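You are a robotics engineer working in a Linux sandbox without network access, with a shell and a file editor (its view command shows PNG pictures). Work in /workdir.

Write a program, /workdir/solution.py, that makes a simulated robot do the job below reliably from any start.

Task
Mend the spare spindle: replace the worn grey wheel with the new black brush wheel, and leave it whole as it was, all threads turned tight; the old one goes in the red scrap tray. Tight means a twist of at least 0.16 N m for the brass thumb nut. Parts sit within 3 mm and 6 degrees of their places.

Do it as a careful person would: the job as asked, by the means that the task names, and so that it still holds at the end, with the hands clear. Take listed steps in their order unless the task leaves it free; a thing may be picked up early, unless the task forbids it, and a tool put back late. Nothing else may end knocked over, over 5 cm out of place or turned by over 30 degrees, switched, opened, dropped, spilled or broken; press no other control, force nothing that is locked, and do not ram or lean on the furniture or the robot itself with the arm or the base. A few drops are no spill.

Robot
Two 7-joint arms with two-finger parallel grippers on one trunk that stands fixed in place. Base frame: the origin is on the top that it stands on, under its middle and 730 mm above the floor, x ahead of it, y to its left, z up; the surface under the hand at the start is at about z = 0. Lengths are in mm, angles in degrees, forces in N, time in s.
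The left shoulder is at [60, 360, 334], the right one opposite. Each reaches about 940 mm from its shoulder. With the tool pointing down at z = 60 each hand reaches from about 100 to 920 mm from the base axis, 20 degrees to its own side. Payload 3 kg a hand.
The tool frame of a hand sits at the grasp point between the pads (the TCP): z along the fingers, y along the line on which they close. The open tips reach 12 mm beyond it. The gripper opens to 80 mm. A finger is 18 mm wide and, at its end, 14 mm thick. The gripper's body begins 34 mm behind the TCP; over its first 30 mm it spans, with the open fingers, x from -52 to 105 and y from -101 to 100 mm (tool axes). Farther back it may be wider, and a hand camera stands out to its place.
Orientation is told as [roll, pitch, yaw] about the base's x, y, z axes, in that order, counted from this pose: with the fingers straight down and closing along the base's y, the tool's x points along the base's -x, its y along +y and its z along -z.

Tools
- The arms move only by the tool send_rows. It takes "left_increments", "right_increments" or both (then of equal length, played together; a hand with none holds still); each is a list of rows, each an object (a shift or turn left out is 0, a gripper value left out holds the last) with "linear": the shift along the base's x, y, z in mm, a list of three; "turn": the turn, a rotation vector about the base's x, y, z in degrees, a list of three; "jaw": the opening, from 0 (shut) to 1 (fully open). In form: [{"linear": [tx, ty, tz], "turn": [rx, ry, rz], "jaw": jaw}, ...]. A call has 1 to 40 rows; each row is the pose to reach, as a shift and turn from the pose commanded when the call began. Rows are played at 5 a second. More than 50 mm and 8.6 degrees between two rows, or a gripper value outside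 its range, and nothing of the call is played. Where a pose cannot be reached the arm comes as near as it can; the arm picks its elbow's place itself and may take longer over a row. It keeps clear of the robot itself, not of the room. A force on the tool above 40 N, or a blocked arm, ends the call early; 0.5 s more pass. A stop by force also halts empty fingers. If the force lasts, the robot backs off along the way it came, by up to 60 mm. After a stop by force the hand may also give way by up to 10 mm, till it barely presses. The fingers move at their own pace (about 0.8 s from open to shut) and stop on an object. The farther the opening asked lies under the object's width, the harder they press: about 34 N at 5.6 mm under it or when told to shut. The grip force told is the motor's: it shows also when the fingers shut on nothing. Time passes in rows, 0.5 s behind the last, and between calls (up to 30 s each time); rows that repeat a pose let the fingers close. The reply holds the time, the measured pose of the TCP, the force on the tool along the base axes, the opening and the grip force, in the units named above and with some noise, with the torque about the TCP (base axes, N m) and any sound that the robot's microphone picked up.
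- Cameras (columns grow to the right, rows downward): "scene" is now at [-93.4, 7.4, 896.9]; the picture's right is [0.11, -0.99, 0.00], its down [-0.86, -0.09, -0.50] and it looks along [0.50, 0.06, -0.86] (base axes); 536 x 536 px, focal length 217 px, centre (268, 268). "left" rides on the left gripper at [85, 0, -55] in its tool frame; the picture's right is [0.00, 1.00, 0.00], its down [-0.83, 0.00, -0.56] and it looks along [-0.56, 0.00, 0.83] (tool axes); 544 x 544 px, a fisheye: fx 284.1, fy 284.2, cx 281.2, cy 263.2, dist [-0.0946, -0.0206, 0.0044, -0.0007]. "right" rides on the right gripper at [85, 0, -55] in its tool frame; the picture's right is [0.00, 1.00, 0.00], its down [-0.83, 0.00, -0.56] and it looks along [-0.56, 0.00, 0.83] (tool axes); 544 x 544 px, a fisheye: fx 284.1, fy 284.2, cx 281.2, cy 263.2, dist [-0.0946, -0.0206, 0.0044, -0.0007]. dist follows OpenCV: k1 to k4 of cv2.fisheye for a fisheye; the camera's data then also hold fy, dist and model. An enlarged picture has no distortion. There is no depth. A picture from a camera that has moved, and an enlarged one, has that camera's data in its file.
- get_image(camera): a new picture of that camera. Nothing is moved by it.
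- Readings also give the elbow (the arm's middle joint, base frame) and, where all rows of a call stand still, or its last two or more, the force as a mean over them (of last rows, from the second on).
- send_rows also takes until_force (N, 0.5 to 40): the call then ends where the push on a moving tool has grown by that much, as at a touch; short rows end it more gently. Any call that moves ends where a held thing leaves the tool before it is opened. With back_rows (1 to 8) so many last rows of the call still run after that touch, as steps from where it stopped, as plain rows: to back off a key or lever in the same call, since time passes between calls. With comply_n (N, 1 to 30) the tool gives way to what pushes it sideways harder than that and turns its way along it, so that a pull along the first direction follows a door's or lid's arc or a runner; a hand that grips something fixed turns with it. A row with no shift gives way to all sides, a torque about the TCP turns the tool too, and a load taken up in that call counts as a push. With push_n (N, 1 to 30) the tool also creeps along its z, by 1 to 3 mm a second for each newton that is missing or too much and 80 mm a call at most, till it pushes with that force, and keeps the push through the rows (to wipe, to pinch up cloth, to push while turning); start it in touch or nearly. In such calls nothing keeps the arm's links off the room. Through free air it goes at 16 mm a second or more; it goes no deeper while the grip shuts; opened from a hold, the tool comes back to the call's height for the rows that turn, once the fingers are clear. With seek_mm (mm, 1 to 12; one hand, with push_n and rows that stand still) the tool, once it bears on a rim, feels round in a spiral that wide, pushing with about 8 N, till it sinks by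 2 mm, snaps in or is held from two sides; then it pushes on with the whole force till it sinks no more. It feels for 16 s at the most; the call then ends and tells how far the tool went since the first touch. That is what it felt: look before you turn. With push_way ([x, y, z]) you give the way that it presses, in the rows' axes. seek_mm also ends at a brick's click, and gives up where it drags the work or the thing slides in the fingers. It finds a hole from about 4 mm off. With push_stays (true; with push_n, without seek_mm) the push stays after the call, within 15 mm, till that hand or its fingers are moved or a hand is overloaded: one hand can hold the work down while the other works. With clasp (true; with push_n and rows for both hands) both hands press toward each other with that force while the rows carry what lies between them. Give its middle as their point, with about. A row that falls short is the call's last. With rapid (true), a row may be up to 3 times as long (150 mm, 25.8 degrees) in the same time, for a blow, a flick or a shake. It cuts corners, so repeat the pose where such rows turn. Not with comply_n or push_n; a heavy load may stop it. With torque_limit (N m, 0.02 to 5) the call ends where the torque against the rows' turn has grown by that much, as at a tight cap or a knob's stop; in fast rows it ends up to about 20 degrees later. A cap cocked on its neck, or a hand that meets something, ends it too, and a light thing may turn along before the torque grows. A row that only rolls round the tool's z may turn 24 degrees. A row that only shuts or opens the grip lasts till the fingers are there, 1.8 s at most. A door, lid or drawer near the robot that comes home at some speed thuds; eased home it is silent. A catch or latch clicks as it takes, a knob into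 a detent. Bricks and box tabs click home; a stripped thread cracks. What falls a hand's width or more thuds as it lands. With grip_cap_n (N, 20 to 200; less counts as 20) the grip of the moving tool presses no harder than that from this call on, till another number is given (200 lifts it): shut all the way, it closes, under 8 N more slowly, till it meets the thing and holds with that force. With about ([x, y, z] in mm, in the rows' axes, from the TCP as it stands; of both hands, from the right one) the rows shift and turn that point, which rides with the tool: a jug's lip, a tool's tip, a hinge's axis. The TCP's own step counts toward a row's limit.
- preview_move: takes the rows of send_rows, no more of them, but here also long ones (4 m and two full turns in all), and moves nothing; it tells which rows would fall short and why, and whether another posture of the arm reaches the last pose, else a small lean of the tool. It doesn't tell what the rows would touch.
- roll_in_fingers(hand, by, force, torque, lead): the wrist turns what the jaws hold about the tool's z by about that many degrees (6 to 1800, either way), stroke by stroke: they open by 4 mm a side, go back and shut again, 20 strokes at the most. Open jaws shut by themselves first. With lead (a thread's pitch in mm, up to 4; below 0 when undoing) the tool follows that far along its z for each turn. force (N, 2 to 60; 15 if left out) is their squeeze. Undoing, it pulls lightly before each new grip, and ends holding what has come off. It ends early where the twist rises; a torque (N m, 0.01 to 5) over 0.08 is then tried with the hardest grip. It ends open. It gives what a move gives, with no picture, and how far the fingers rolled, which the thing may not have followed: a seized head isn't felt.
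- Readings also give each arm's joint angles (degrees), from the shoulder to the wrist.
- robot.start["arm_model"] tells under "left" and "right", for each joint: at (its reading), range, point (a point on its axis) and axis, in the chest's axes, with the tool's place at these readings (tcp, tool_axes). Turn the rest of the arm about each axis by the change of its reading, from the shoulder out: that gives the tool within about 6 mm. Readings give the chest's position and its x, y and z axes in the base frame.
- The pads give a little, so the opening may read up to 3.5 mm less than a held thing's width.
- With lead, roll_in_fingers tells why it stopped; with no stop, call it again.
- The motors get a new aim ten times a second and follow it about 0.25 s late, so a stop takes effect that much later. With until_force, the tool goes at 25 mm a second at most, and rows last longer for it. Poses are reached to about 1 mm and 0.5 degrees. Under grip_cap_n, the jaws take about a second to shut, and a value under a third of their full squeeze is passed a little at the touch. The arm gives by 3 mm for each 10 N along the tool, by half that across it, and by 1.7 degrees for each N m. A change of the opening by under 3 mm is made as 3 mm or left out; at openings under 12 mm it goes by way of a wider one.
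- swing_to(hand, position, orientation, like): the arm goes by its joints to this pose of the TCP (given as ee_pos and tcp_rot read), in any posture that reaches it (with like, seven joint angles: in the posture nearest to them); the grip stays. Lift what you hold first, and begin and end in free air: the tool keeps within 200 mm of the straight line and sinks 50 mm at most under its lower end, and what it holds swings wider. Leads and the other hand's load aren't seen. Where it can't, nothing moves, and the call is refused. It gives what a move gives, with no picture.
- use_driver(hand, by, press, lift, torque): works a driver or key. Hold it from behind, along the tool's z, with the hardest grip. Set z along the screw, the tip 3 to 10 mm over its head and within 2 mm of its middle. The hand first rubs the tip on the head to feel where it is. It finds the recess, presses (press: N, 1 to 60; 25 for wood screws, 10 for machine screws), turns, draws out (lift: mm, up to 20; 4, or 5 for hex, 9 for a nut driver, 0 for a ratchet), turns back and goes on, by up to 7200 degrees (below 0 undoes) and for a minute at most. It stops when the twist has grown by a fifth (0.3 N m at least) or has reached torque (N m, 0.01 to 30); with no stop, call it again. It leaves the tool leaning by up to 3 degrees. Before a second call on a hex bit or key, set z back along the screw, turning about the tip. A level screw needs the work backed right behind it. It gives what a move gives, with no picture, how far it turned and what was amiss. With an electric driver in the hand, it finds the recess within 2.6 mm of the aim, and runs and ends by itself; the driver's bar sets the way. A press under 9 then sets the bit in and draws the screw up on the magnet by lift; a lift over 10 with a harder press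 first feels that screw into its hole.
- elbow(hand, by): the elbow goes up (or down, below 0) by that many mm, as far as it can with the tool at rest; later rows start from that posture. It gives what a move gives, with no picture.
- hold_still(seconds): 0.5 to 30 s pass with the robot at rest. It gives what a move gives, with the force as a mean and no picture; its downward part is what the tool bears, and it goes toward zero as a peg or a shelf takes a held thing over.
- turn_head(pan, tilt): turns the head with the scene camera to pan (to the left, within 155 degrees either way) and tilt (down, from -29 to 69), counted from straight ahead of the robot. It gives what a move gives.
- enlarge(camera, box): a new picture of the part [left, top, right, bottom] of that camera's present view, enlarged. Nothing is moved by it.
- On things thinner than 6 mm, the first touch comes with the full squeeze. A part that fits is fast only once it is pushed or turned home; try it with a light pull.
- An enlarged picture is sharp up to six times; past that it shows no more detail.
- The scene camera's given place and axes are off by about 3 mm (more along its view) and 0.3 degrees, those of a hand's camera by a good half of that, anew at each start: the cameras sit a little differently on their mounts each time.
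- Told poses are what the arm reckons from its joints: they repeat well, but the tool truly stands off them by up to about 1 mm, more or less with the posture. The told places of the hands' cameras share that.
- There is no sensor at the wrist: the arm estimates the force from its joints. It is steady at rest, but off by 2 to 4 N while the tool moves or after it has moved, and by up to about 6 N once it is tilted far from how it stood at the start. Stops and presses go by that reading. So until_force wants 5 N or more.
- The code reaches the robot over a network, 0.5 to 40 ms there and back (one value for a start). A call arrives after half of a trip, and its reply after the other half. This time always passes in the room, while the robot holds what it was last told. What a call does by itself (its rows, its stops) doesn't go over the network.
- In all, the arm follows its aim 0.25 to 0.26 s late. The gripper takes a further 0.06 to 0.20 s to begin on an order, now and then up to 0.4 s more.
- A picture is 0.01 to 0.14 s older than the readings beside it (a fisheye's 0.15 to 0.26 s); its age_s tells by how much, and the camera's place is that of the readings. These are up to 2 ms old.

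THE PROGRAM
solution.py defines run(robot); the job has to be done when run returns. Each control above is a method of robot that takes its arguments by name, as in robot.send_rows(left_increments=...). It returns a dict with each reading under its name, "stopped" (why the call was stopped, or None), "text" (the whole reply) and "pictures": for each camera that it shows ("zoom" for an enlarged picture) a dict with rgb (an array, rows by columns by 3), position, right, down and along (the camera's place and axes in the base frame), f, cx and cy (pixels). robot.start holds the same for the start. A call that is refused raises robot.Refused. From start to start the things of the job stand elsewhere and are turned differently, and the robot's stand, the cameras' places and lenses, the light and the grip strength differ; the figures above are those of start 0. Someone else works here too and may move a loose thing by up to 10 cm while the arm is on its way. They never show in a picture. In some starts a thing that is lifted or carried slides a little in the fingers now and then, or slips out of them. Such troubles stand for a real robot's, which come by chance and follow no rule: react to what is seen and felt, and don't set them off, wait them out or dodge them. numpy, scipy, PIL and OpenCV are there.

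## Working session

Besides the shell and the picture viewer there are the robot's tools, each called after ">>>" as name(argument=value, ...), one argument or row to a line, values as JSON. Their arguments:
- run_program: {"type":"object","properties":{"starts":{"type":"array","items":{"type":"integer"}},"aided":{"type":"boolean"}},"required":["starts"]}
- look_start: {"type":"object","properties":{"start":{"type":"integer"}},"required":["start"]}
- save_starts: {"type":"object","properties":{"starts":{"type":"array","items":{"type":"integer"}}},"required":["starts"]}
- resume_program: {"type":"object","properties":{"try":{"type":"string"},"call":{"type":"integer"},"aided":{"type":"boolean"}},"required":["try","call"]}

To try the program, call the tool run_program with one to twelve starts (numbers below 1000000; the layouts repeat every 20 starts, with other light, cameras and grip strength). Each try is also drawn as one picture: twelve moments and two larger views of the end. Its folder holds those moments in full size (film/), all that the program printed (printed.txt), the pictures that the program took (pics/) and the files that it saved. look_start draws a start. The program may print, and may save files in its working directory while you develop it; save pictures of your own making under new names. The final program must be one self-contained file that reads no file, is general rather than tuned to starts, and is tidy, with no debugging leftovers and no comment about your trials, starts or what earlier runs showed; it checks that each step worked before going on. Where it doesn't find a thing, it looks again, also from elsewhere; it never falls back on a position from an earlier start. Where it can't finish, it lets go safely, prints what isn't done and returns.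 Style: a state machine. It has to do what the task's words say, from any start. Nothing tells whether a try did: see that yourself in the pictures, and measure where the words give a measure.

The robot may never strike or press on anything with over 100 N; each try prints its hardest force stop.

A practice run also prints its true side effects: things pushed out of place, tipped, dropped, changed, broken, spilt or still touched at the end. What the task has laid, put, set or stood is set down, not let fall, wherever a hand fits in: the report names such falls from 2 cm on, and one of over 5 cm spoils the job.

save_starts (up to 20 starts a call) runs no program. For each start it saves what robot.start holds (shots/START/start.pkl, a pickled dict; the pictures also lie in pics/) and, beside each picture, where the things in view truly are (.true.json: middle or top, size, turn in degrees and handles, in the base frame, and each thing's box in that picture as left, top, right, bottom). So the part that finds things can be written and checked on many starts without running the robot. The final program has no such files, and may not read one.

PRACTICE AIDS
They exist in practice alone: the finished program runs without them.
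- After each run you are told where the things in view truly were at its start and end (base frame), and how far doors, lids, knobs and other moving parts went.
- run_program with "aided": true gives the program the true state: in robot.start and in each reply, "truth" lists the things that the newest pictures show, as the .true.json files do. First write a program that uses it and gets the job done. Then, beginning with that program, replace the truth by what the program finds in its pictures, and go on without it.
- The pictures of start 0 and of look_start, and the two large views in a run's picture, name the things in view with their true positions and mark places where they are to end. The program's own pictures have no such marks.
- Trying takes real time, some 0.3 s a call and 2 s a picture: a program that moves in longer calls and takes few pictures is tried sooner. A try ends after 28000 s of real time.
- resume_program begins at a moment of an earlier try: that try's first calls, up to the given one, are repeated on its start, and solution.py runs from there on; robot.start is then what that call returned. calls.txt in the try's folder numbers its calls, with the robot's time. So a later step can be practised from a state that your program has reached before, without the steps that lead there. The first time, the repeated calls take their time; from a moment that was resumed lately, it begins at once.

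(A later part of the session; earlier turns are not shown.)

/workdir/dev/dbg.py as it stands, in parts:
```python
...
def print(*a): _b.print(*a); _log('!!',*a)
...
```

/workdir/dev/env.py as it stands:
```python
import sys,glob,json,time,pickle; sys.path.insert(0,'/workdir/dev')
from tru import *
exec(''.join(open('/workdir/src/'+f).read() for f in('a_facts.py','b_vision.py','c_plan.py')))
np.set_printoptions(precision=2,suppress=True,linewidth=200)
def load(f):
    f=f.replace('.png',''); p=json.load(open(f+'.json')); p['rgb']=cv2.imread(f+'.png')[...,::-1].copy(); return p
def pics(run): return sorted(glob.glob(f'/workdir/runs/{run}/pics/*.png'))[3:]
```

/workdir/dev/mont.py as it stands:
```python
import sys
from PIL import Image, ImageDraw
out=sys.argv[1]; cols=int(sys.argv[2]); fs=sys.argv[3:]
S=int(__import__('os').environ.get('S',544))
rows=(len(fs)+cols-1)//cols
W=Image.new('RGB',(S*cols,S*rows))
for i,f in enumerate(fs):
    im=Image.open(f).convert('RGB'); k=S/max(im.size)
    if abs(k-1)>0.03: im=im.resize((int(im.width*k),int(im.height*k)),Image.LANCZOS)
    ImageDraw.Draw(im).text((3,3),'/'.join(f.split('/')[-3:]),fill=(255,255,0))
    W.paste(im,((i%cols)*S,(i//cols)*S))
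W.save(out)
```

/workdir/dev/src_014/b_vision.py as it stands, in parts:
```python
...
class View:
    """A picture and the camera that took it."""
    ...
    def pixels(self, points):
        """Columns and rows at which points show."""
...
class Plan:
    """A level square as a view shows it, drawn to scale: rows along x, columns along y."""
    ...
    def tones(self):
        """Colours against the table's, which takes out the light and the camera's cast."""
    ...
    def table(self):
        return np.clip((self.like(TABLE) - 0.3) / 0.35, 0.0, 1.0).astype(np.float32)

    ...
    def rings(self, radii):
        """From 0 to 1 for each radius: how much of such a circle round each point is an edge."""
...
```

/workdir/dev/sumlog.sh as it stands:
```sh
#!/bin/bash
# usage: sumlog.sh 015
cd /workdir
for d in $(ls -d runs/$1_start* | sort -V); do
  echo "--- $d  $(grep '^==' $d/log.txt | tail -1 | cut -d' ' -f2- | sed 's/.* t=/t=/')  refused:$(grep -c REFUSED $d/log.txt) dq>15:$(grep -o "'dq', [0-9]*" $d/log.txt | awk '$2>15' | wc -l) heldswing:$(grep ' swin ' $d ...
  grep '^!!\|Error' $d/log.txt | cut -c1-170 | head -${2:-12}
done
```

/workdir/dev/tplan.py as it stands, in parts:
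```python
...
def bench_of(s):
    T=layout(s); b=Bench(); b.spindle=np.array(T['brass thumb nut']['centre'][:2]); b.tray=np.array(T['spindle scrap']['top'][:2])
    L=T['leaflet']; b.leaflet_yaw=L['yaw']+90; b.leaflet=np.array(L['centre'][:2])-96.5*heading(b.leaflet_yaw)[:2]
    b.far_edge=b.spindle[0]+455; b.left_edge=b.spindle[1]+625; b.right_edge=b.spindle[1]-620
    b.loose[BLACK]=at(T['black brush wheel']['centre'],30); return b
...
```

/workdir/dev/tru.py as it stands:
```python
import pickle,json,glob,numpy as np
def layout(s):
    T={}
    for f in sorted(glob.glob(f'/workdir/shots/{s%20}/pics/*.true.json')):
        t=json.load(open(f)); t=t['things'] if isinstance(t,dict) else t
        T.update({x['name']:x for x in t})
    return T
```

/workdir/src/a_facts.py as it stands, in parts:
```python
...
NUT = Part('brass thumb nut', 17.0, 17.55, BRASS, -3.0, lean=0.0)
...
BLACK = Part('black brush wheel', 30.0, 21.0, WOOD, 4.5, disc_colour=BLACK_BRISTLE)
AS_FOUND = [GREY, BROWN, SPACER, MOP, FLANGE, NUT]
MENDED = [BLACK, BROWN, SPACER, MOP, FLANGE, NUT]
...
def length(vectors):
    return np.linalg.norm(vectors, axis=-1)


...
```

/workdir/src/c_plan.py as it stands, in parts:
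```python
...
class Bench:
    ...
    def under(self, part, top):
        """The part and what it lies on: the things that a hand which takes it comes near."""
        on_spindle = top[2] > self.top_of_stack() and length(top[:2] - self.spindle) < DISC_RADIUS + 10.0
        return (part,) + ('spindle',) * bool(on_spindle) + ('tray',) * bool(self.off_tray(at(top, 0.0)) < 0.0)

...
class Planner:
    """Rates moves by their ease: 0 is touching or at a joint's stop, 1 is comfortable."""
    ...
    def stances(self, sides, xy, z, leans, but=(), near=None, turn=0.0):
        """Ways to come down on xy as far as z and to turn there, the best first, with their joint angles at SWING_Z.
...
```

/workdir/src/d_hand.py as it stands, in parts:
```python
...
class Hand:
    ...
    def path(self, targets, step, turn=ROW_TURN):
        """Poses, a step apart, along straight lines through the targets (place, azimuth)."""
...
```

```bash
cd /workdir; dev/sumlog.sh 015 4; show(){ n=$(grep -n "$2" runs/015_start$1/log.txt | head -1 | cut -d: -f1); echo "##### $1"; sed -n "$((n-$3)),$((n+$4))p" runs/015_start$1/log.txt | cut -c1-${5:-210}; }; show 0 'not under' 9 14; show 7 'fell short' 14 8
```

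```text
--- runs/015_start0  t=468 call 350  refused:0 dq>15:0 heldswing:0 40N:0 leant:0
!! pick_up: the brass thumb nut is not under the hand
!! TRUTH brass thumb nut [238.0, -189.0, 9.0] tilt 0 [0.0, 17.0] hand [ 326.5 -169.8  220.5]
!! pick_up: no stance reaches the place
!! TRUTH brass thumb nut [238.0, -189.0, 9.0] tilt 0 [0.0, 17.0] hand [ 324.7 -170.2  220.2]
--- runs/015_start3  t=340 call 237  refused:0 dq>15:2 heldswing:0 40N:0 leant:0
!! park: the clamp flange slipped out
!! TRUTH clamp flange [257.0, 348.0, 24.0] tilt 93 [-9.0, 58.0] hand [246.7 -47.1 219.2]
!! search: the clamp flange is not seen
!! TRUTH clamp flange [266.0, 505.0, 24.0] tilt 90 [-10.0, 58.0] hand [479.3 368.8 219.9]
--- runs/015_start6  t=604 call 390  refused:0 dq>15:0 heldswing:0 40N:0 leant:0
!! TRUTH worn grey wheel [322.0, 134.0, 19.0] tilt 0 [4.0, 34.0] hand [326.2 133.  219.6]
!! The spindle is mended.
--- runs/015_start7  t=145 call 106  refused:0 dq>15:0 heldswing:0 40N:0 leant:0
!! take_off: the left hand fell short of its pose
!! TRUTH clamp flange [285.0, -95.0, 151.0] tilt 0 [146.0, 155.0] hand [ 150.  -149.6  250. ]
!! take_off: the left hand fell short of its pose
!! TRUTH clamp flange [285.0, -95.0, 151.0] tilt 0 [146.0, 155.0] hand [ 150.3 -149.6  250.1]
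--- runs/015_start10  t=646 call 422  refused:0 dq>15:2 heldswing:1 40N:0 leant:0
!! park: the black brush wheel slipped out
!! TRUTH black brush wheel [219.0, 40.0, 15.0] tilt 0 [0.0, 30.0] hand [222.5  40.  220.5]
!! TRUTH worn grey wheel [371.0, 185.0, 19.0] tilt 0 [4.0, 34.0] hand [374.4 183.9 220.8]
!! The spindle is mended.
--- runs/015_start11  t=634 call 429  refused:0 dq>15:0 heldswing:1 40N:0 leant:0
!! park: the brass thumb nut is not where it was
!! TRUTH brass thumb nut [360.0, 65.0, 9.0] tilt 0 [0.0, 17.0] hand [359.8  65.3 220.4]
!! TRUTH worn grey wheel [370.0, 236.0, 19.0] tilt 0 [4.0, 34.0] hand [376.3 235.  220.1]
!! The spindle is mended.
--- runs/015_start12  t=643 call 407  refused:0 dq>15:0 heldswing:1 40N:0 leant:0
!! lift_off: the worn grey wheel slipped out
!! TRUTH worn grey wheel [235.0, 5.0, 55.0] tilt 0 [40.0, 70.0] hand [237.2   5.  220. ]
!! TRUTH worn grey wheel [319.0, 333.0, 19.0] tilt 0 [4.0, 34.0] hand [326.8 333.6 219.8]
!! The spindle is mended.
--- runs/015_start14  t=639 call 412  refused:0 dq>15:0 heldswing:0 40N:0 leant:0
!! lift_off: the worn grey wheel slipped out
!! TRUTH worn grey wheel [235.0, -45.0, 55.0] tilt 0 [40.0, 70.0] hand [237.  -43.1 220.3]
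!! TRUTH worn grey wheel [323.0, 285.0, 19.0] tilt 0 [4.0, 34.0] hand [326.4 284.4 220.3]
!! The spindle is mended.
--- runs/015_start17  t=716 call 475  refused:0 dq>15:0 heldswing:7 40N:0 leant:0
!! pick_up: the brass thumb nut slipped out
!! TRUTH brass thumb nut [194.0, -87.0, 9.0] tilt 180 [0.0, 17.0] hand [254.9 -31.5 220.3]
!! start_nut: the thread has not caught
!! start_nut: the thread has not caught
--- runs/015_start19  t=641 call 432  refused:0 dq>15:2 heldswing:1 40N:0 leant:0
!! put_on: the calico mop sticks on the shaft
!! TRUTH worn grey wheel [375.0, 185.0, 19.0] tilt 0 [4.0, 34.0] hand [376.3 183.7 219.7]
!! The spindle is mended.
##### 0
  #319 438s send l  p [187.8, -44.7, 220.6] F [-1.5, -0.6, -0.7] w 79.9 ff 0.1  
== pick_up brass thumb nut t=438 call 319
  #320 439s send l  p [187.5, -44.9, 340.3] F [-0.4, -0.5, -0.3] w 79.9 ff 0.0  
  #321 445s swin l  p [327.1, -170.2, 340.4] F [-0.7, 0.0, 1.2] w 79.9 ff 0.1 ('q', [59, 8, 4, 108, 0, 65, -166], 'dq', 4) 
  #323 446s send l  p [326.3, -169.7, 220.8] F [-1.0, -0.6, -0.9] w 79.9 ff 0.0  
    spot_part #325 brass thumb nut 0.92 [ 325. -170.   17.] err [0. 0. 0.] tilt 0 0.0s
    spot_part #325 brass thumb nut 0.91 [ 328.3 -173.2   29. ] err [ 3.3 -3.2 12. ] tilt 0 0.0s
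  #326 449s send l  p [325.4, -170.7, 58.6] F [-0.4, -0.6, -0.5] w 79.9 ff 0.0  
    gauge_top #328 brass thumb nut 0.25 [ 336.1 -173.9   22.3] err [98.1 15.1  5.3] tilt 0 0.1s
!! pick_up: the brass thumb nut is not under the hand
== recover brass thumb nut t=450 call 328
  #329 451s send l  p [325.4, -170.4, 58.8] F [-0.4, -0.7, 0.0] w 79.9 ff 0.0  
  #330 452s send l {'until_force': 14.0} p [324.7, -170.4, 74.1] F [0.5, 1.2, -0.4] w 79.9 ff 0.0  
  #331 453s send l  p [326.5, -169.8, 220.5] F [-0.3, -0.5, -1.5] w 79.9 ff 0.0  
!! TRUTH brass thumb nut [238.0, -189.0, 9.0] tilt 0 [0.0, 17.0] hand [ 326.5 -169.8  220.5]
== pick_up brass thumb nut t=453 call 332
  #333 455s send l  p [326.6, -169.6, 340.3] F [1.5, 0.6, -0.5] w 79.9 ff 0.0  
  #334 456s swin l  p [325.4, -169.6, 340.4] F [0.9, 0.0, 0.8] w 79.9 ff 0.1 ('q', [59, 7, 4, 108, 0, 65, -176], 'dq', 4) 
  #336 457s send l  p [324.8, -170.2, 220.3] F [-0.9, -0.4, -0.6] w 79.9 ff 0.1  
    spot_part #338 brass thumb nut 0.97 [ 238.5 -188.3   17. ] err [0.5 0.7 0. ] tilt 0 0.0s
    spot_part #338 brass thumb nut 0.96 [ 243.  -190.9   29. ] err [ 5.  -1.9 12. ] tilt 0 0.0s
== pick_up brass thumb nut t=458 call 338
!! pick_up: no stance reaches the place
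== recover brass thumb nut t=458 call 338
##### 7
== lift_off brass thumb nut t=119 call 73
  #74 120s send l {'until_force': 14.0} p [285.8, -94.8, 185.8] F [2.7, -0.7, -0.9] w 35.7 ff 44.2  
  #75 121s send l  p [285.7, -95.0, 219.7] F [0.0, -2.4, -1.5] w 35.7 ff 44.1  
== park brass thumb nut t=121 call 75
  #77 123s send l  p [149.2, -150.2, 219.8] F [1.8, 0.8, -2.9] w 35.7 ff 43.7  
  #78 125s send l  p [150.0, -150.0, 58.3] F [0.5, -1.1, -0.6] w 35.7 ff 44.1  
  #79 127s send l {'until_force': 8.0} p [150.1, -150.1, 20.3] F [1.4, 0.9, 0.3] w 35.7 ff 43.8  
  #80 128s send l {'until_force': 6.0} p [150.2, -150.1, 14.5] F [1.1, 0.8, 0.0] w 35.7 ff 44.0  
  #81 130s send l  p [150.1, -150.0, 14.0] F [2.0, 0.5, 0.8] w 80.0 ff 0.0  
  #82 132s send l  p [149.8, -149.8, 220.3] F [1.2, -1.1, -1.1] w 80.0 ff 0.1  
    spot_part #84 brass thumb nut 0.47 [ 150. -150.   17.] err [ 0. -1.  0.] tilt 0 0.0s
    spot_part #84 brass thumb nut 0.47 [ 146.8 -151.6   29. ] err [-3.2 -2.6 12. ] tilt 0 0.0s
== take_off clamp flange t=132 call 84
  #85 133s send l  p [150.0, -149.5, 250.1] F [1.3, 0.7, 0.1] w 80.0 ff 0.1  left hand out of reach, approached as far as the arm can: row 1 (row 1: the arm would meet the other arm; short by 10.0 mm and 0.0
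!! take_off: the left hand fell short of its pose
== recover clamp flange t=133 call 85
  #86 134s send l  p [150.0, -149.6, 250.0] F [1.1, 0.8, 0.0] w 80.0 ff 0.0  
!! TRUTH clamp flange [285.0, -95.0, 151.0] tilt 0 [146.0, 155.0] hand [ 150.  -149.6  250. ]
== take_off clamp flange t=134 call 87
  #88 135s send l  p [150.0, -149.6, 250.0] F [1.3, 0.6, -0.1] w 80.0 ff 0.1  left hand out of reach, approached as far as the arm can: row 1 (row 1: the arm would meet the other arm; short by 30.0 mm and 0.0
!! take_off: the left hand fell short of its pose
== recover clamp flange t=135 call 88
  #89 136s send l  p [150.3, -149.6, 250.1] F [2.1, -0.1, -0.1] w 80.0 ff 0.1  
```

```bash
cd /workdir; show(){ n=$(grep -n "$2" runs/015_start$1/log.txt | head -1 | cut -d: -f1); echo "##### $1"; sed -n "$((n-$3)),$((n+$4))p" runs/015_start$1/log.txt | grep -v 'spot_part\|spot_tray' | cut -c1-${5:-230}; }; show 3 slipped 8 3; show 17 slipped 4 1; show 17 'not caught' 7 0;  show 19 sticks 12 6; show 11 'not where' 4 0; grep -A3 'park brass' runs/015_start11/log.txt | head -3; grep -B2 'not where' runs/015_start11/log.txt; grep -h -B1 'slipped' runs/015_start1[024]/log.txt | cut -c1-170
```

```text
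##### 3
  #91 138s send l  p [287.1, -145.3, 188.3] F [-0.1, 1.2, -0.4] w 80.0 ff 0.0  
  #92 139s send l {'until_force': 12.0} p [287.3, -145.6, 162.3] F [0.9, 0.1, -1.6] w 80.0 ff 0.0  
  #93 141s send l  p [287.3, -145.6, 162.4] F [1.0, 0.0, -1.3] w 46.7 ff 40.3  
== lift_off clamp flange t=141 call 93
  #94 143s send l {'until_force': 14.0} p [287.1, -145.7, 187.7] F [0.4, 0.6, -3.1] w 46.7 ff 39.9  
  #95 144s send l  p [287.0, -145.1, 219.5] F [-0.2, 1.5, -1.9] w 46.7 ff 39.2  
== park clamp flange t=144 call 95
  #97 146s send l  p [246.6, -47.1, 219.4] F [0.3, -1.3, -0.7] w 0.0 ff 28.0  heard: thud | stopped in row 5 (left hand): the held thing left the tool; the commanded pose is now the measured one
!! park: the clamp flange slipped out
== recover clamp flange t=146 call 97
  #98 147s send l  p [246.7, -47.1, 219.2] F [0.2, -0.8, -0.8] w 80.0 ff 0.2  
!! TRUTH clamp flange [257.0, 348.0, 24.0] tilt 93 [-9.0, 58.0] hand [246.7 -47.1 219.2]
##### 17
  #330 473s send l {'until_force': 8.0} p [255.3, -31.5, 17.8] F [1.5, -1.9, 1.6] w 79.8 ff 0.0  
  #331 475s send l {'until_force': 6.0} p [255.2, -31.5, 14.0] F [0.2, -0.6, 1.8] w 79.8 ff 0.1  
  #332 476s send l  p [255.2, -31.5, 13.8] F [0.0, -0.6, 2.1] w 35.5 ff 29.4  
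  #333 479s send l  p [254.9, -31.4, 220.1] F [-1.1, -0.5, 0.2] w 0.0 ff 2.8  heard: thud | stopped in row 9 (left hand): the held thing left the tool; the commanded pose is now the measured one
!! pick_up: the brass thumb nut slipped out
== recover brass thumb nut t=479 call 333
##### 17
== start_nut brass thumb nut t=499 call 351
  #353 502s send l  p [234.0, -195.1, 219.7] F [0.7, -0.1, -1.1] w 34.7 ff 28.4  
    gauge_top #355 brass thumb nut 0.65 [ 233.2 -195.2  218.8] err [-0.8 -0.2 -5.2] tilt 180 0.1s
  #356 504s send l  p [235.2, -194.9, 188.3] F [0.5, -1.3, 1.1] w 34.7 ff 29.3  
  #357 506s send l {'until_force': 5.0} p [235.7, -195.9, 180.5] F [-0.6, -1.1, 1.1] w 34.7 ff 29.0  
  #358 512s send l {'push_n': 5.0} p [234.9, -194.5, 168.8] F [0.3, -0.6, 4.2] w 34.6 ff 29.2  
  #359 513s send l {'until_force': 6.0} p [235.0, -194.2, 171.9] F [0.2, -1.6, -1.5] w 34.6 ff 28.7  
!! start_nut: the thread has not caught
##### 19
  #279 401s send l  p [286.6, -143.3, 219.5] F [0.2, 2.4, 0.3] w 40.5 ff 31.6  
    gauge_top #281 calico mop 0.96 [ 284.7 -144.9  215.6] err [-0.3  0.1  0.6] tilt 1 0.1s
  #282 403s send l  p [287.6, -143.4, 204.2] F [-0.1, 2.5, 0.8] w 40.5 ff 32.3  
  #283 405s send l {'until_force': 7.0} p [288.0, -143.9, 192.1] F [-0.5, 1.5, 1.2] w 40.5 ff 31.8  
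  #284 407s send l {'until_force': 14.0} p [287.6, -143.7, 186.5] F [0.0, 0.9, 2.8] w 40.5 ff 31.6  stopped in row 4 (left hand): the force on the tool changed by as much as was asked; the commanded pose now lies on the row's line
  #285 407s send l  p [287.6, -143.7, 186.5] F [0.2, 0.5, 2.0] w 40.5 ff 31.9  
  #286 408s send l {'until_force': 14.0} p [287.7, -143.6, 186.4] F [0.1, 1.4, 0.8] w 40.4 ff 31.6  stopped in row 3 (left hand): the force on the tool changed by as much as was asked; the commanded pose now lies on the row's line
  #287 409s send l  p [287.7, -143.6, 186.4] F [0.2, 1.1, 0.2] w 40.4 ff 31.6  
  #288 410s send l {'until_force': 14.0} p [287.7, -143.7, 186.4] F [-0.4, 1.0, -0.3] w 40.4 ff 31.8  stopped in row 3 (left hand): the force on the tool changed by as much as was asked; the commanded pose now lies on the row's li
  #289 411s send l  p [287.7, -143.6, 186.4] F [-0.6, 0.7, -0.5] w 40.4 ff 31.2  
  #290 412s send l {'until_force': 14.0} p [287.6, -143.7, 186.4] F [-0.3, 1.0, -0.3] w 40.4 ff 31.8  stopped in row 3 (left hand): the force on the tool changed by as much as was asked; the commanded pose now lies on the row's li
  #291 413s send l  p [287.7, -143.7, 186.4] F [-0.4, 0.9, -0.5] w 40.4 ff 31.7  
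!! put_on: the calico mop sticks on the shaft
== recover calico mop t=413 call 291
  #292 414s send l {'until_force': 14.0} p [287.7, -143.6, 209.8] F [-1.7, 0.3, -1.4] w 40.4 ff 31.7  
  #293 415s send l  p [287.0, -143.6, 219.8] F [-0.8, 1.1, 0.5] w 40.4 ff 31.5  
== park calico mop t=415 call 293
  #295 418s send l  p [187.7, 84.9, 220.3] F [0.8, 0.9, 0.4] w 40.4 ff 31.4  
  #296 420s send l  p [187.8, 85.1, 79.5] F [-1.7, 0.6, 0.6] w 40.4 ff 31.9  
##### 11
  #83 133s send l  p [360.5, 64.7, 13.5] F [-0.1, 0.5, 1.2] w 80.0 ff 0.0  
  #84 135s send l  p [359.8, 64.3, 220.3] F [-0.2, 0.2, 2.0] w 80.0 ff 0.1  
!! park: the brass thumb nut is not where it was
== park brass thumb nut t=123 call 77
  #79 126s send l  p [359.4, 65.4, 219.6] F [-2.8, 0.3, 0.4] w 34.6 ff 29.6  
  #80 128s send l  p [360.5, 65.5, 58.9] F [-1.8, -0.2, 1.3] w 34.6 ff 29.9  
    spot_part #86 brass thumb nut 0.40 [360.  65.  17.] err [0. 0. 0.] tilt 0 0.0s
    spot_part #86 brass thumb nut 0.40 [356.8  63.4  29. ] err [-3.2 -1.6 12. ] tilt 0 0.1s
!! park: the brass thumb nut is not where it was
  #51 69s send r {'until_force': 8.0} p [222.5, 39.8, 44.9] F [-1.4, -2.6, 0.6] w 10.4 ff 0.1  stopped in row 8 (right hand): the held thing left the tool; the commanded 
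!! park: the black brush wheel slipped out
--
  #164 251s send l {'until_force': 14.0} p [237.2, 5.0, 146.2] F [0.4, 1.5, 1.3] w 11.9 ff 23.0  stopped in row 15 (left hand): the held thing left the tool; the commande
!! lift_off: the worn grey wheel slipped out
--
  #165 262s send l {'until_force': 14.0} p [237.3, -43.6, 98.2] F [-1.0, -0.6, 2.3] w 11.8 ff 42.2  stopped in row 5 (left hand): the held thing left the tool; the comman
!! lift_off: the worn grey wheel slipped out
```

```bash
cd /workdir; ls runs/015_start17/pics/*.png | tail -45 | tr '\n' ' ' | sed 's#runs/015_start17/pics/##g'; ls runs/015_start3/pics/*.png | sed 's#runs/015_start3/pics/##g' | tr '\n' ' '
```

```text
127_zoom.png 148_zoom.png 168_zoom.png 189_zoom.png 205_left.png 213_zoom.png 215_left.png 222_zoom.png 225_zoom.png 235_zoom.png 243_zoom.png 251_zoom.png 254_zoom.png 264_zoom.png 272_zoom.png 281_zoom.png 284_zoom.png 293_zoom.png 302_zoom.png 309_zoom.png 312_zoom.png 322_zoom.png 330_zoom.png 338_zoom.png 341_zoom.png 350_zoom.png 359_zoom.png 366_zoom.png 369_zoom.png 377_left.png 379_zoom.png 385_zoom.png 388_zoom.png 398_zoom.png 413_zoom.png 427_zoom.png 442_zoom.png 451_zoom.png 457_zoom.png 460_zoom.png 474_zoom.png 489_zoom.png 503_zoom.png 518_zoom.png 534_zoom.png 000_left.png 000_right.png 000_scene.png 006_scene.png 007_zoom.png 008_zoom.png 009_zoom.png 015_zoom.png 018_zoom.png 022_zoom.png 025_zoom.png 029_zoom.png 037_zoom.png 044_zoom.png 105_zoom.png 120_left.png 122_zoom.png 128_scene.png 129_zoom.png 130_zoom.png 131_zoom.png 137_zoom.png 145_zoom.png 153_zoom.png 161_zoom.png 168_zoom.png 177_zoom.png 184_zoom.png 190_zoom.png 197_zoom.png 199_left.png 201_zoom.png 206_scene.png 207_zoom.png 208_zoom.png 209_zoom.png 214_zoom.png 222_zoom.png 230_zoom.png 237_zoom.png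 244_zoom.png 253_zoom.png 259_zoom.png 266_zoom.png 272_zoom.png 274_left.png 
```

```bash
cd /workdir; a=runs/015_start17/pics; b=runs/015_start3/pics; S=400 python3 dev/mont.py pics/m.png 4 $a/369_zoom.png $a/379_zoom.png $a/385_zoom.png $a/388_zoom.png $a/398_zoom.png $b/029_zoom.png $b/037_zoom.png $b/122_zoom.png $b/130_zoom.png $b/197_zoom.png $b/190_zoom.png $b/199_left.png
```

```text
(no output)
```

View /workdir/pics/m.png

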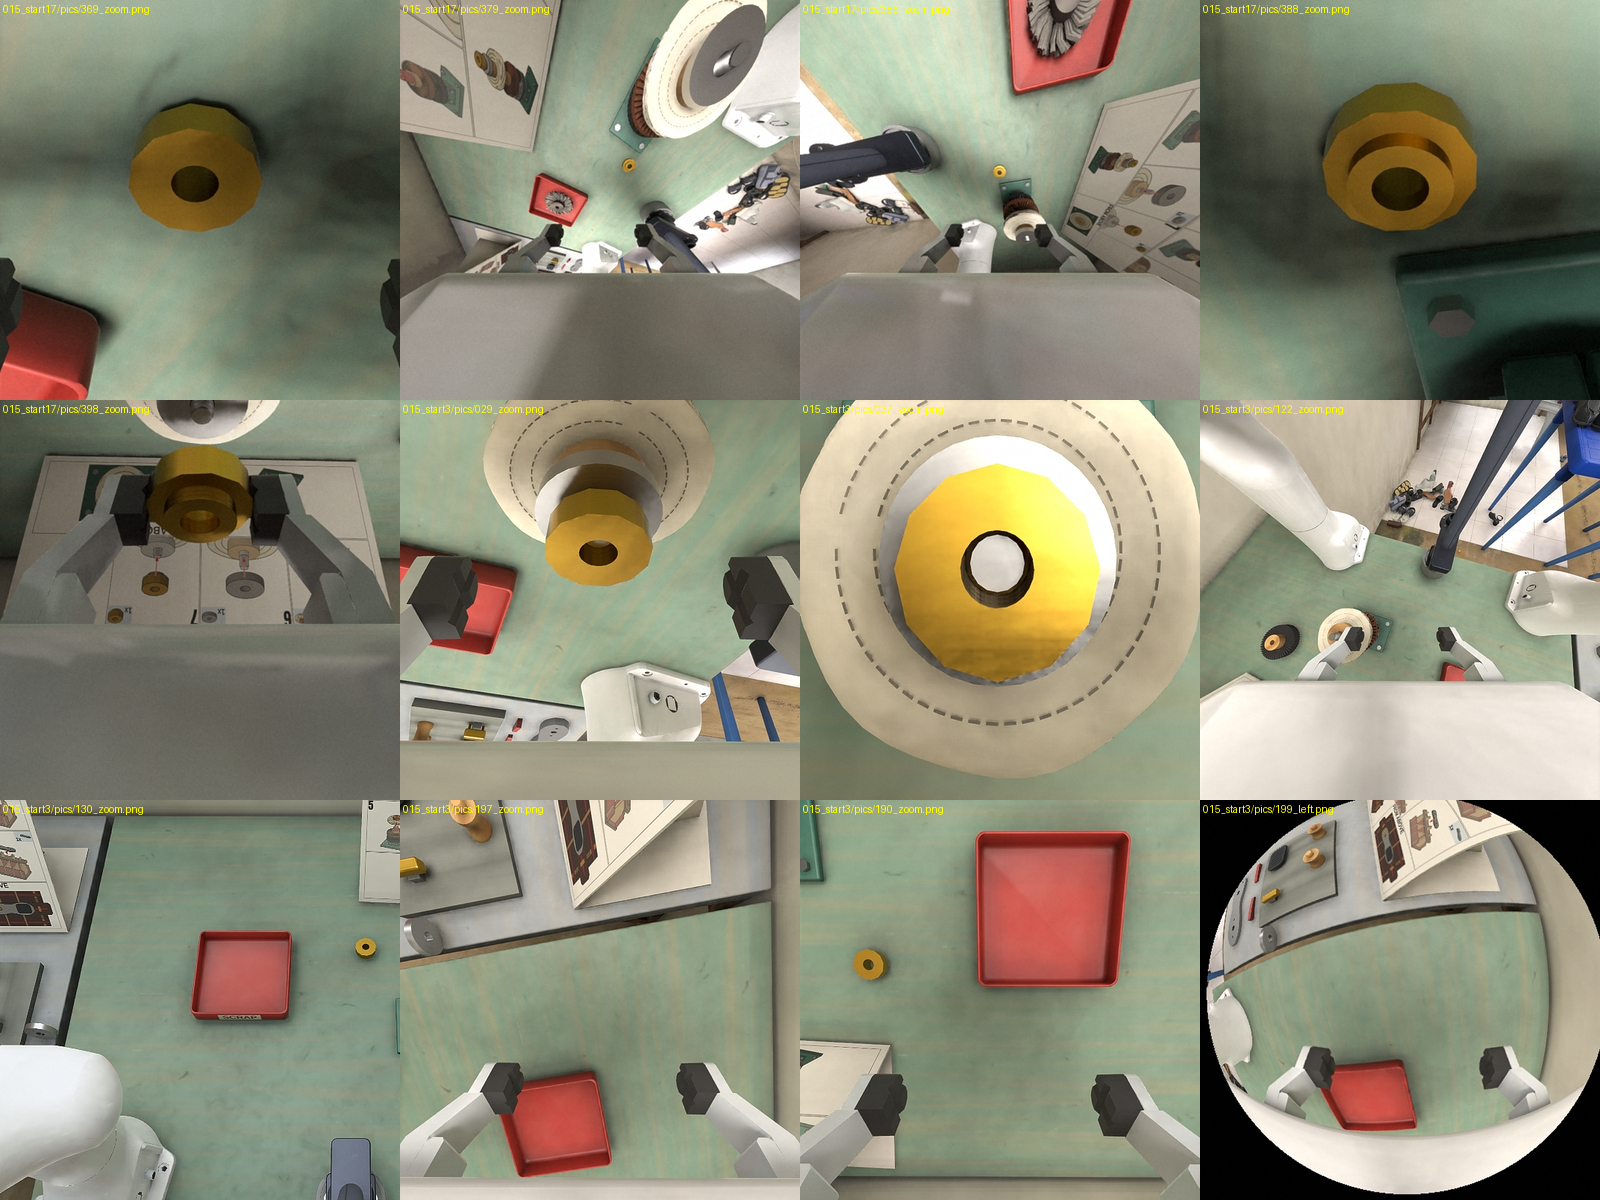

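```bash
cd /workdir; cat > /tmp/t.py <<'E'
exec(open('/workdir/dev/env.py').read())
ims=[]
for run in sorted(glob.glob('/workdir/runs/015_start*')):
    D=pickle.load(open(run+'/data.pkl','rb'))
    for d in D:
        if d['f']=='spot_part' and d['state'] in('park','pick_up') and d['out'][0]<0.6 and abs(d['centre'][2]-{'brass thumb nut':17,'clamp flange':9,'red spacer':16}.get(d['part'],30))<1:
            pic=dict(d['pic'],rgb=cv2.imdecode(d['png'],1)[...,::-1].copy()); v=View(pic,d['pos']-pic['position'])
            part=[p for p in AS_FOUND+[BLACK] if p.name==d['part']][0]; c=d['out'][1]
            pl=Plan(v,c,160,0.7); r=length(pl.points-c); o,b=pl.rings((part.hub,6.5)); i=np.unravel_index(r.argmin(),r.shape)
            print(run[-8:],d['state'],d['part'],round(d['out'][0],2),'rings',round(o[i],2),round(b[i],2),np.median(pl.tones[(r>8.5)&(r<part.hub-2)],0),'table',pl.table()[(r>part.hub+8)&(r<part.hub+16)].mean().round(2))
            u=v.pixels(c).astype(int); ims.append(cv2.resize(cv2.copyMakeBorder(pic['rgb'],60,60,60,60,0)[u[1]:u[1]+120,u[0]:u[0]+120,::-1],(240,240)))
cv2.imwrite('/workdir/pics/m.png',np.hstack(ims[:7]))
E
python3 /tmp/t.py; cat > /tmp/t2.py <<'E'
import sys; sys.argv=sys.argv[:1]; sys.path.insert(0,'/workdir/dev')
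from tplan import *
st=pickle.load(open('/workdir/shots/0/start.pkl','rb')); b=bench_of(0); b.loose={}; b.stack=MENDED[:5]; P=Planner(st,b)
top=np.array([238.5,-188.3,17]); b.loose[NUT]=top
print(b.under(NUT,top)[1:],d(P.stances(['left'],top,14,[0],b.under(NUT,top)),3),d(P.stances(['right'],top,14,[0],b.under(NUT,top)),3))
top=np.array([243,-191.,29]); b.loose[NUT]=top
print(b.under(NUT,top)[1:],d(P.stances(['left'],top,14,[0],b.under(NUT,top)),3))
E
python3 /tmp/t2.py; grep -n 'spot_part #[0-9]* black' runs/015_start0/log.txt | head -3; grep -c taken runs/015_start0/log.txt; grep '!! \(park\|scrap\)' runs/015_start0/log.txt
```

```text
_start11 park brass thumb nut 0.4 rings 0.97 0.99 [0.07 0.18 0.49] table 0.99
5_start7 park brass thumb nut 0.47 rings 0.95 0.97 [0.13 0.12 0.44] table 0.98
() NONE NONE
() l az10 l0 e0.18 | l az40 l0 e0.18 | l az0 l0 e0.18
5:    spot_part #8 black brush wheel 0.93 [ 201.  -286.3   30. ] err [2.  3.7 0. ] tilt 0 0.7s
180:    spot_part #186 black brush wheel 0.95 [ 199.8 -289.9   30. ] err [0.8 0.1 0. ] tilt 0 0.1s
181:    spot_part #186 black brush wheel 0.95 [ 201.  -288.6   42. ] err [ 2.   1.4 12. ] tilt 0 0.1s
0
```

View /workdir/pics/m.png

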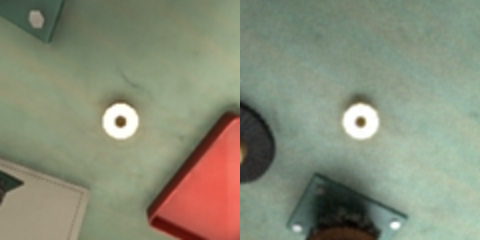

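```bash
cd /workdir && ls && wc -l src/*.py dev/*.py && cat dev/build.sh && cat src/a_facts.py
```

```text
dev
pics
runs
shots
solution.py
src
start0
   130 src/a_facts.py
   238 src/b_vision.py
   303 src/c_plan.py
   200 src/d_hand.py
   584 src/e_job.py
     7 dev/ana.py
    60 dev/dbg.py
    19 dev/e1.py
    24 dev/e10.py
    26 dev/e2.py
    54 dev/e3.py
    13 dev/e4.py
    62 dev/e5.py
    23 dev/e6.py
    21 dev/e7.py
    43 dev/e8.py
    11 dev/e9.py
     7 dev/env.py
    48 dev/kin.py
    60 dev/lib.py
    12 dev/mont.py
     7 dev/nth.py
     7 dev/t1.py
    28 dev/tplan.py
     7 dev/tru.py
    14 dev/tsurvey.py
  2008 total
#!/bin/bash
cd /workdir; cat src/[a-z]_*.py > solution.py
if [ "$1" = dbg ]; then cat dev/dbg.py >> solution.py; fi
python3 -c "import ast;ast.parse(open('solution.py').read())" && wc -l solution.py
"""Mend the spare spindle: the worn grey wheel goes in the scrap tray, the black one takes its place.

Lengths are in mm, angles in degrees, forces in N, and places in the robot's base frame.
"""
import itertools
from collections import Counter
from dataclasses import dataclass, field

import cv2
import numpy as np
from scipy import ndimage, optimize, signal
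from scipy.spatial.distance import cdist
from scipy.spatial.transform import Rotation


# ---------------------------------------------------------------------------- the things of the job

@dataclass(frozen=True)
class Colour:
    """A colour as logarithms of red/green, blue/green and brightness, less those of the table."""
    mean: tuple
    spread: tuple


TABLE = Colour((0.0, 0.0, 0.0), (0.06, 0.08, 2.0))
BRASS = Colour((0.33, -0.85, 0.1), (0.2, 0.42, 1.0))
STEEL = Colour((0.12, 0.13, 0.6), (0.08, 0.1, 0.9))
ZINC = Colour((0.15, 0.08, 0.2), (0.08, 0.1, 0.5))
WOOD = Colour((0.34, -0.21, 0.22), (0.1, 0.13, 0.5))
CALICO = Colour((0.15, 0.04, 0.48), (0.08, 0.1, 0.35))
RED = Colour((0.64, 0.1, -0.18), (0.25, 0.15, 0.6))
BROWN_BRISTLE = Colour((0.58, -0.2, -0.8), (0.18, 0.18, 0.5))
GREY_BRISTLE = Colour((0.16, 0.07, -0.38), (0.1, 0.12, 0.45))
BLACK_BRISTLE = Colour((0.14, 0.12, -1.05), (0.12, 0.15, 0.4))

LEAN = 47.0             # leaning so far, the hand's body passes beside the shaft


@dataclass(frozen=True)
class Part:
    """A round part with a bore. The fingers hold its hub; a wheel has a wider disc under the hub."""
    name: str
    height: float
    hub: float          # radius
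    hub_colour: Colour
    grip: float         # height of the TCP over the part's top while it is held
    lean: float = LEAN
    disc_colour: Colour = None

    @property
    def radius(self):
        return DISC_RADIUS if self.disc_colour else self.hub


DISC_RADIUS, DISC_DEPTH, BORE_RADIUS = 49.0, 12.0, 6.5
NUT = Part('brass thumb nut', 17.0, 17.55, BRASS, -3.0, lean=0.0)
FLANGE = Part('clamp flange', 9.0, 24.0, STEEL, 7.5)
MOP = Part('calico mop', 30.0, 21.0, WOOD, 4.5, disc_colour=CALICO)
SPACER = Part('red spacer', 16.0, 15.0, RED, 3.0)
BROWN = Part('brown brush wheel', 30.0, 21.0, WOOD, 4.5, disc_colour=BROWN_BRISTLE)
GREY = Part('worn grey wheel', 30.0, 21.0, ZINC, 4.5, disc_colour=GREY_BRISTLE)
BLACK = Part('black brush wheel', 30.0, 21.0, WOOD, 4.5, disc_colour=BLACK_BRISTLE)
AS_FOUND = [GREY, BROWN, SPACER, MOP, FLANGE, NUT]
MENDED = [BLACK, BROWN, SPACER, MOP, FLANGE, NUT]

SHOULDER_Z, SHAFT_TIP_Z, SHAFT_RADIUS, NUT_TOP_Z, PITCH = 40.0, 166.0, 6.0, 172.6, 1.5
PLATE_HALF = (55.0, 75.0)
TRAY_HALF, TRAY_HEIGHT, TRAY_FLOOR = 80.0, 30.0, 4.0
LEAFLET_HALF, LEAFLET_DEPTH, LEAFLET_HEIGHT, LEAFLET_SLANT = 210.0, 193.0, 265.0, 134.0

HOVER = 45.0            # over a grip, for a last look
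CARRY_Z = 220.0         # a held part clears the shaft
SWING_Z = 340.0         # a swinging hand clears everything on the table


class Trouble(Exception):
    """A step did not work out as it should."""


# ---------------------------------------------------------------------------- geometry

UP = np.array([0.0, 0.0, 1.0])
FINGERS_DOWN = np.diag([-1.0, 1.0, -1.0])


def at(xy, z):
    """Points from their places on the table and their heights."""
    xy = np.asarray(xy, float)[..., :2]
    z = np.asarray(z, float)[..., None]
    shape = np.broadcast_shapes(xy.shape[:-1], z.shape[:-1])
    return np.concatenate([np.broadcast_to(xy, shape + (2,)), np.broadcast_to(z, shape + (1,))], -1)


def heading(angle):
    """Level unit vectors."""
    angle = np.radians(angle)
    return np.stack([np.cos(angle), np.sin(angle), np.zeros_like(angle)], -1)


def tool_axes(azimuth, lean):
    """Tool axes, as columns, with the camera's side toward azimuth and the fingers leaning that way."""
    ahead, lean = heading(azimuth), np.radians(lean)
    z = ahead * np.sin(lean) - UP * np.cos(lean)
    x = ahead * np.cos(lean) + UP * np.sin(lean)
    return np.stack([x, np.cross(z, x), z], -1)


def about_up(angle):
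    """The matrix of a turn round the upright."""
    return Rotation.from_euler('z', angle, degrees=True).as_matrix()


def turn_between(start, end):
    """Rotation vectors, in degrees about the base's axes."""
    change = end @ np.swapaxes(start, -1, -2)
    return Rotation.from_matrix(change.reshape(-1, 3, 3)).as_rotvec(degrees=True).reshape(change.shape[:-1])


def grip_place(xy, azimuth, lean):
    """Where the TCP stands when the lowest corner of the pads is abreast of an axis at xy."""
    return np.asarray(xy)[..., :2] - 2.5 * lean / LEAN * heading(azimuth)[..., :2]


def length(vectors):
    return np.linalg.norm(vectors, axis=-1)


def wrapped(angle):
    return (angle + 180.0) % 360.0 - 180.0
```

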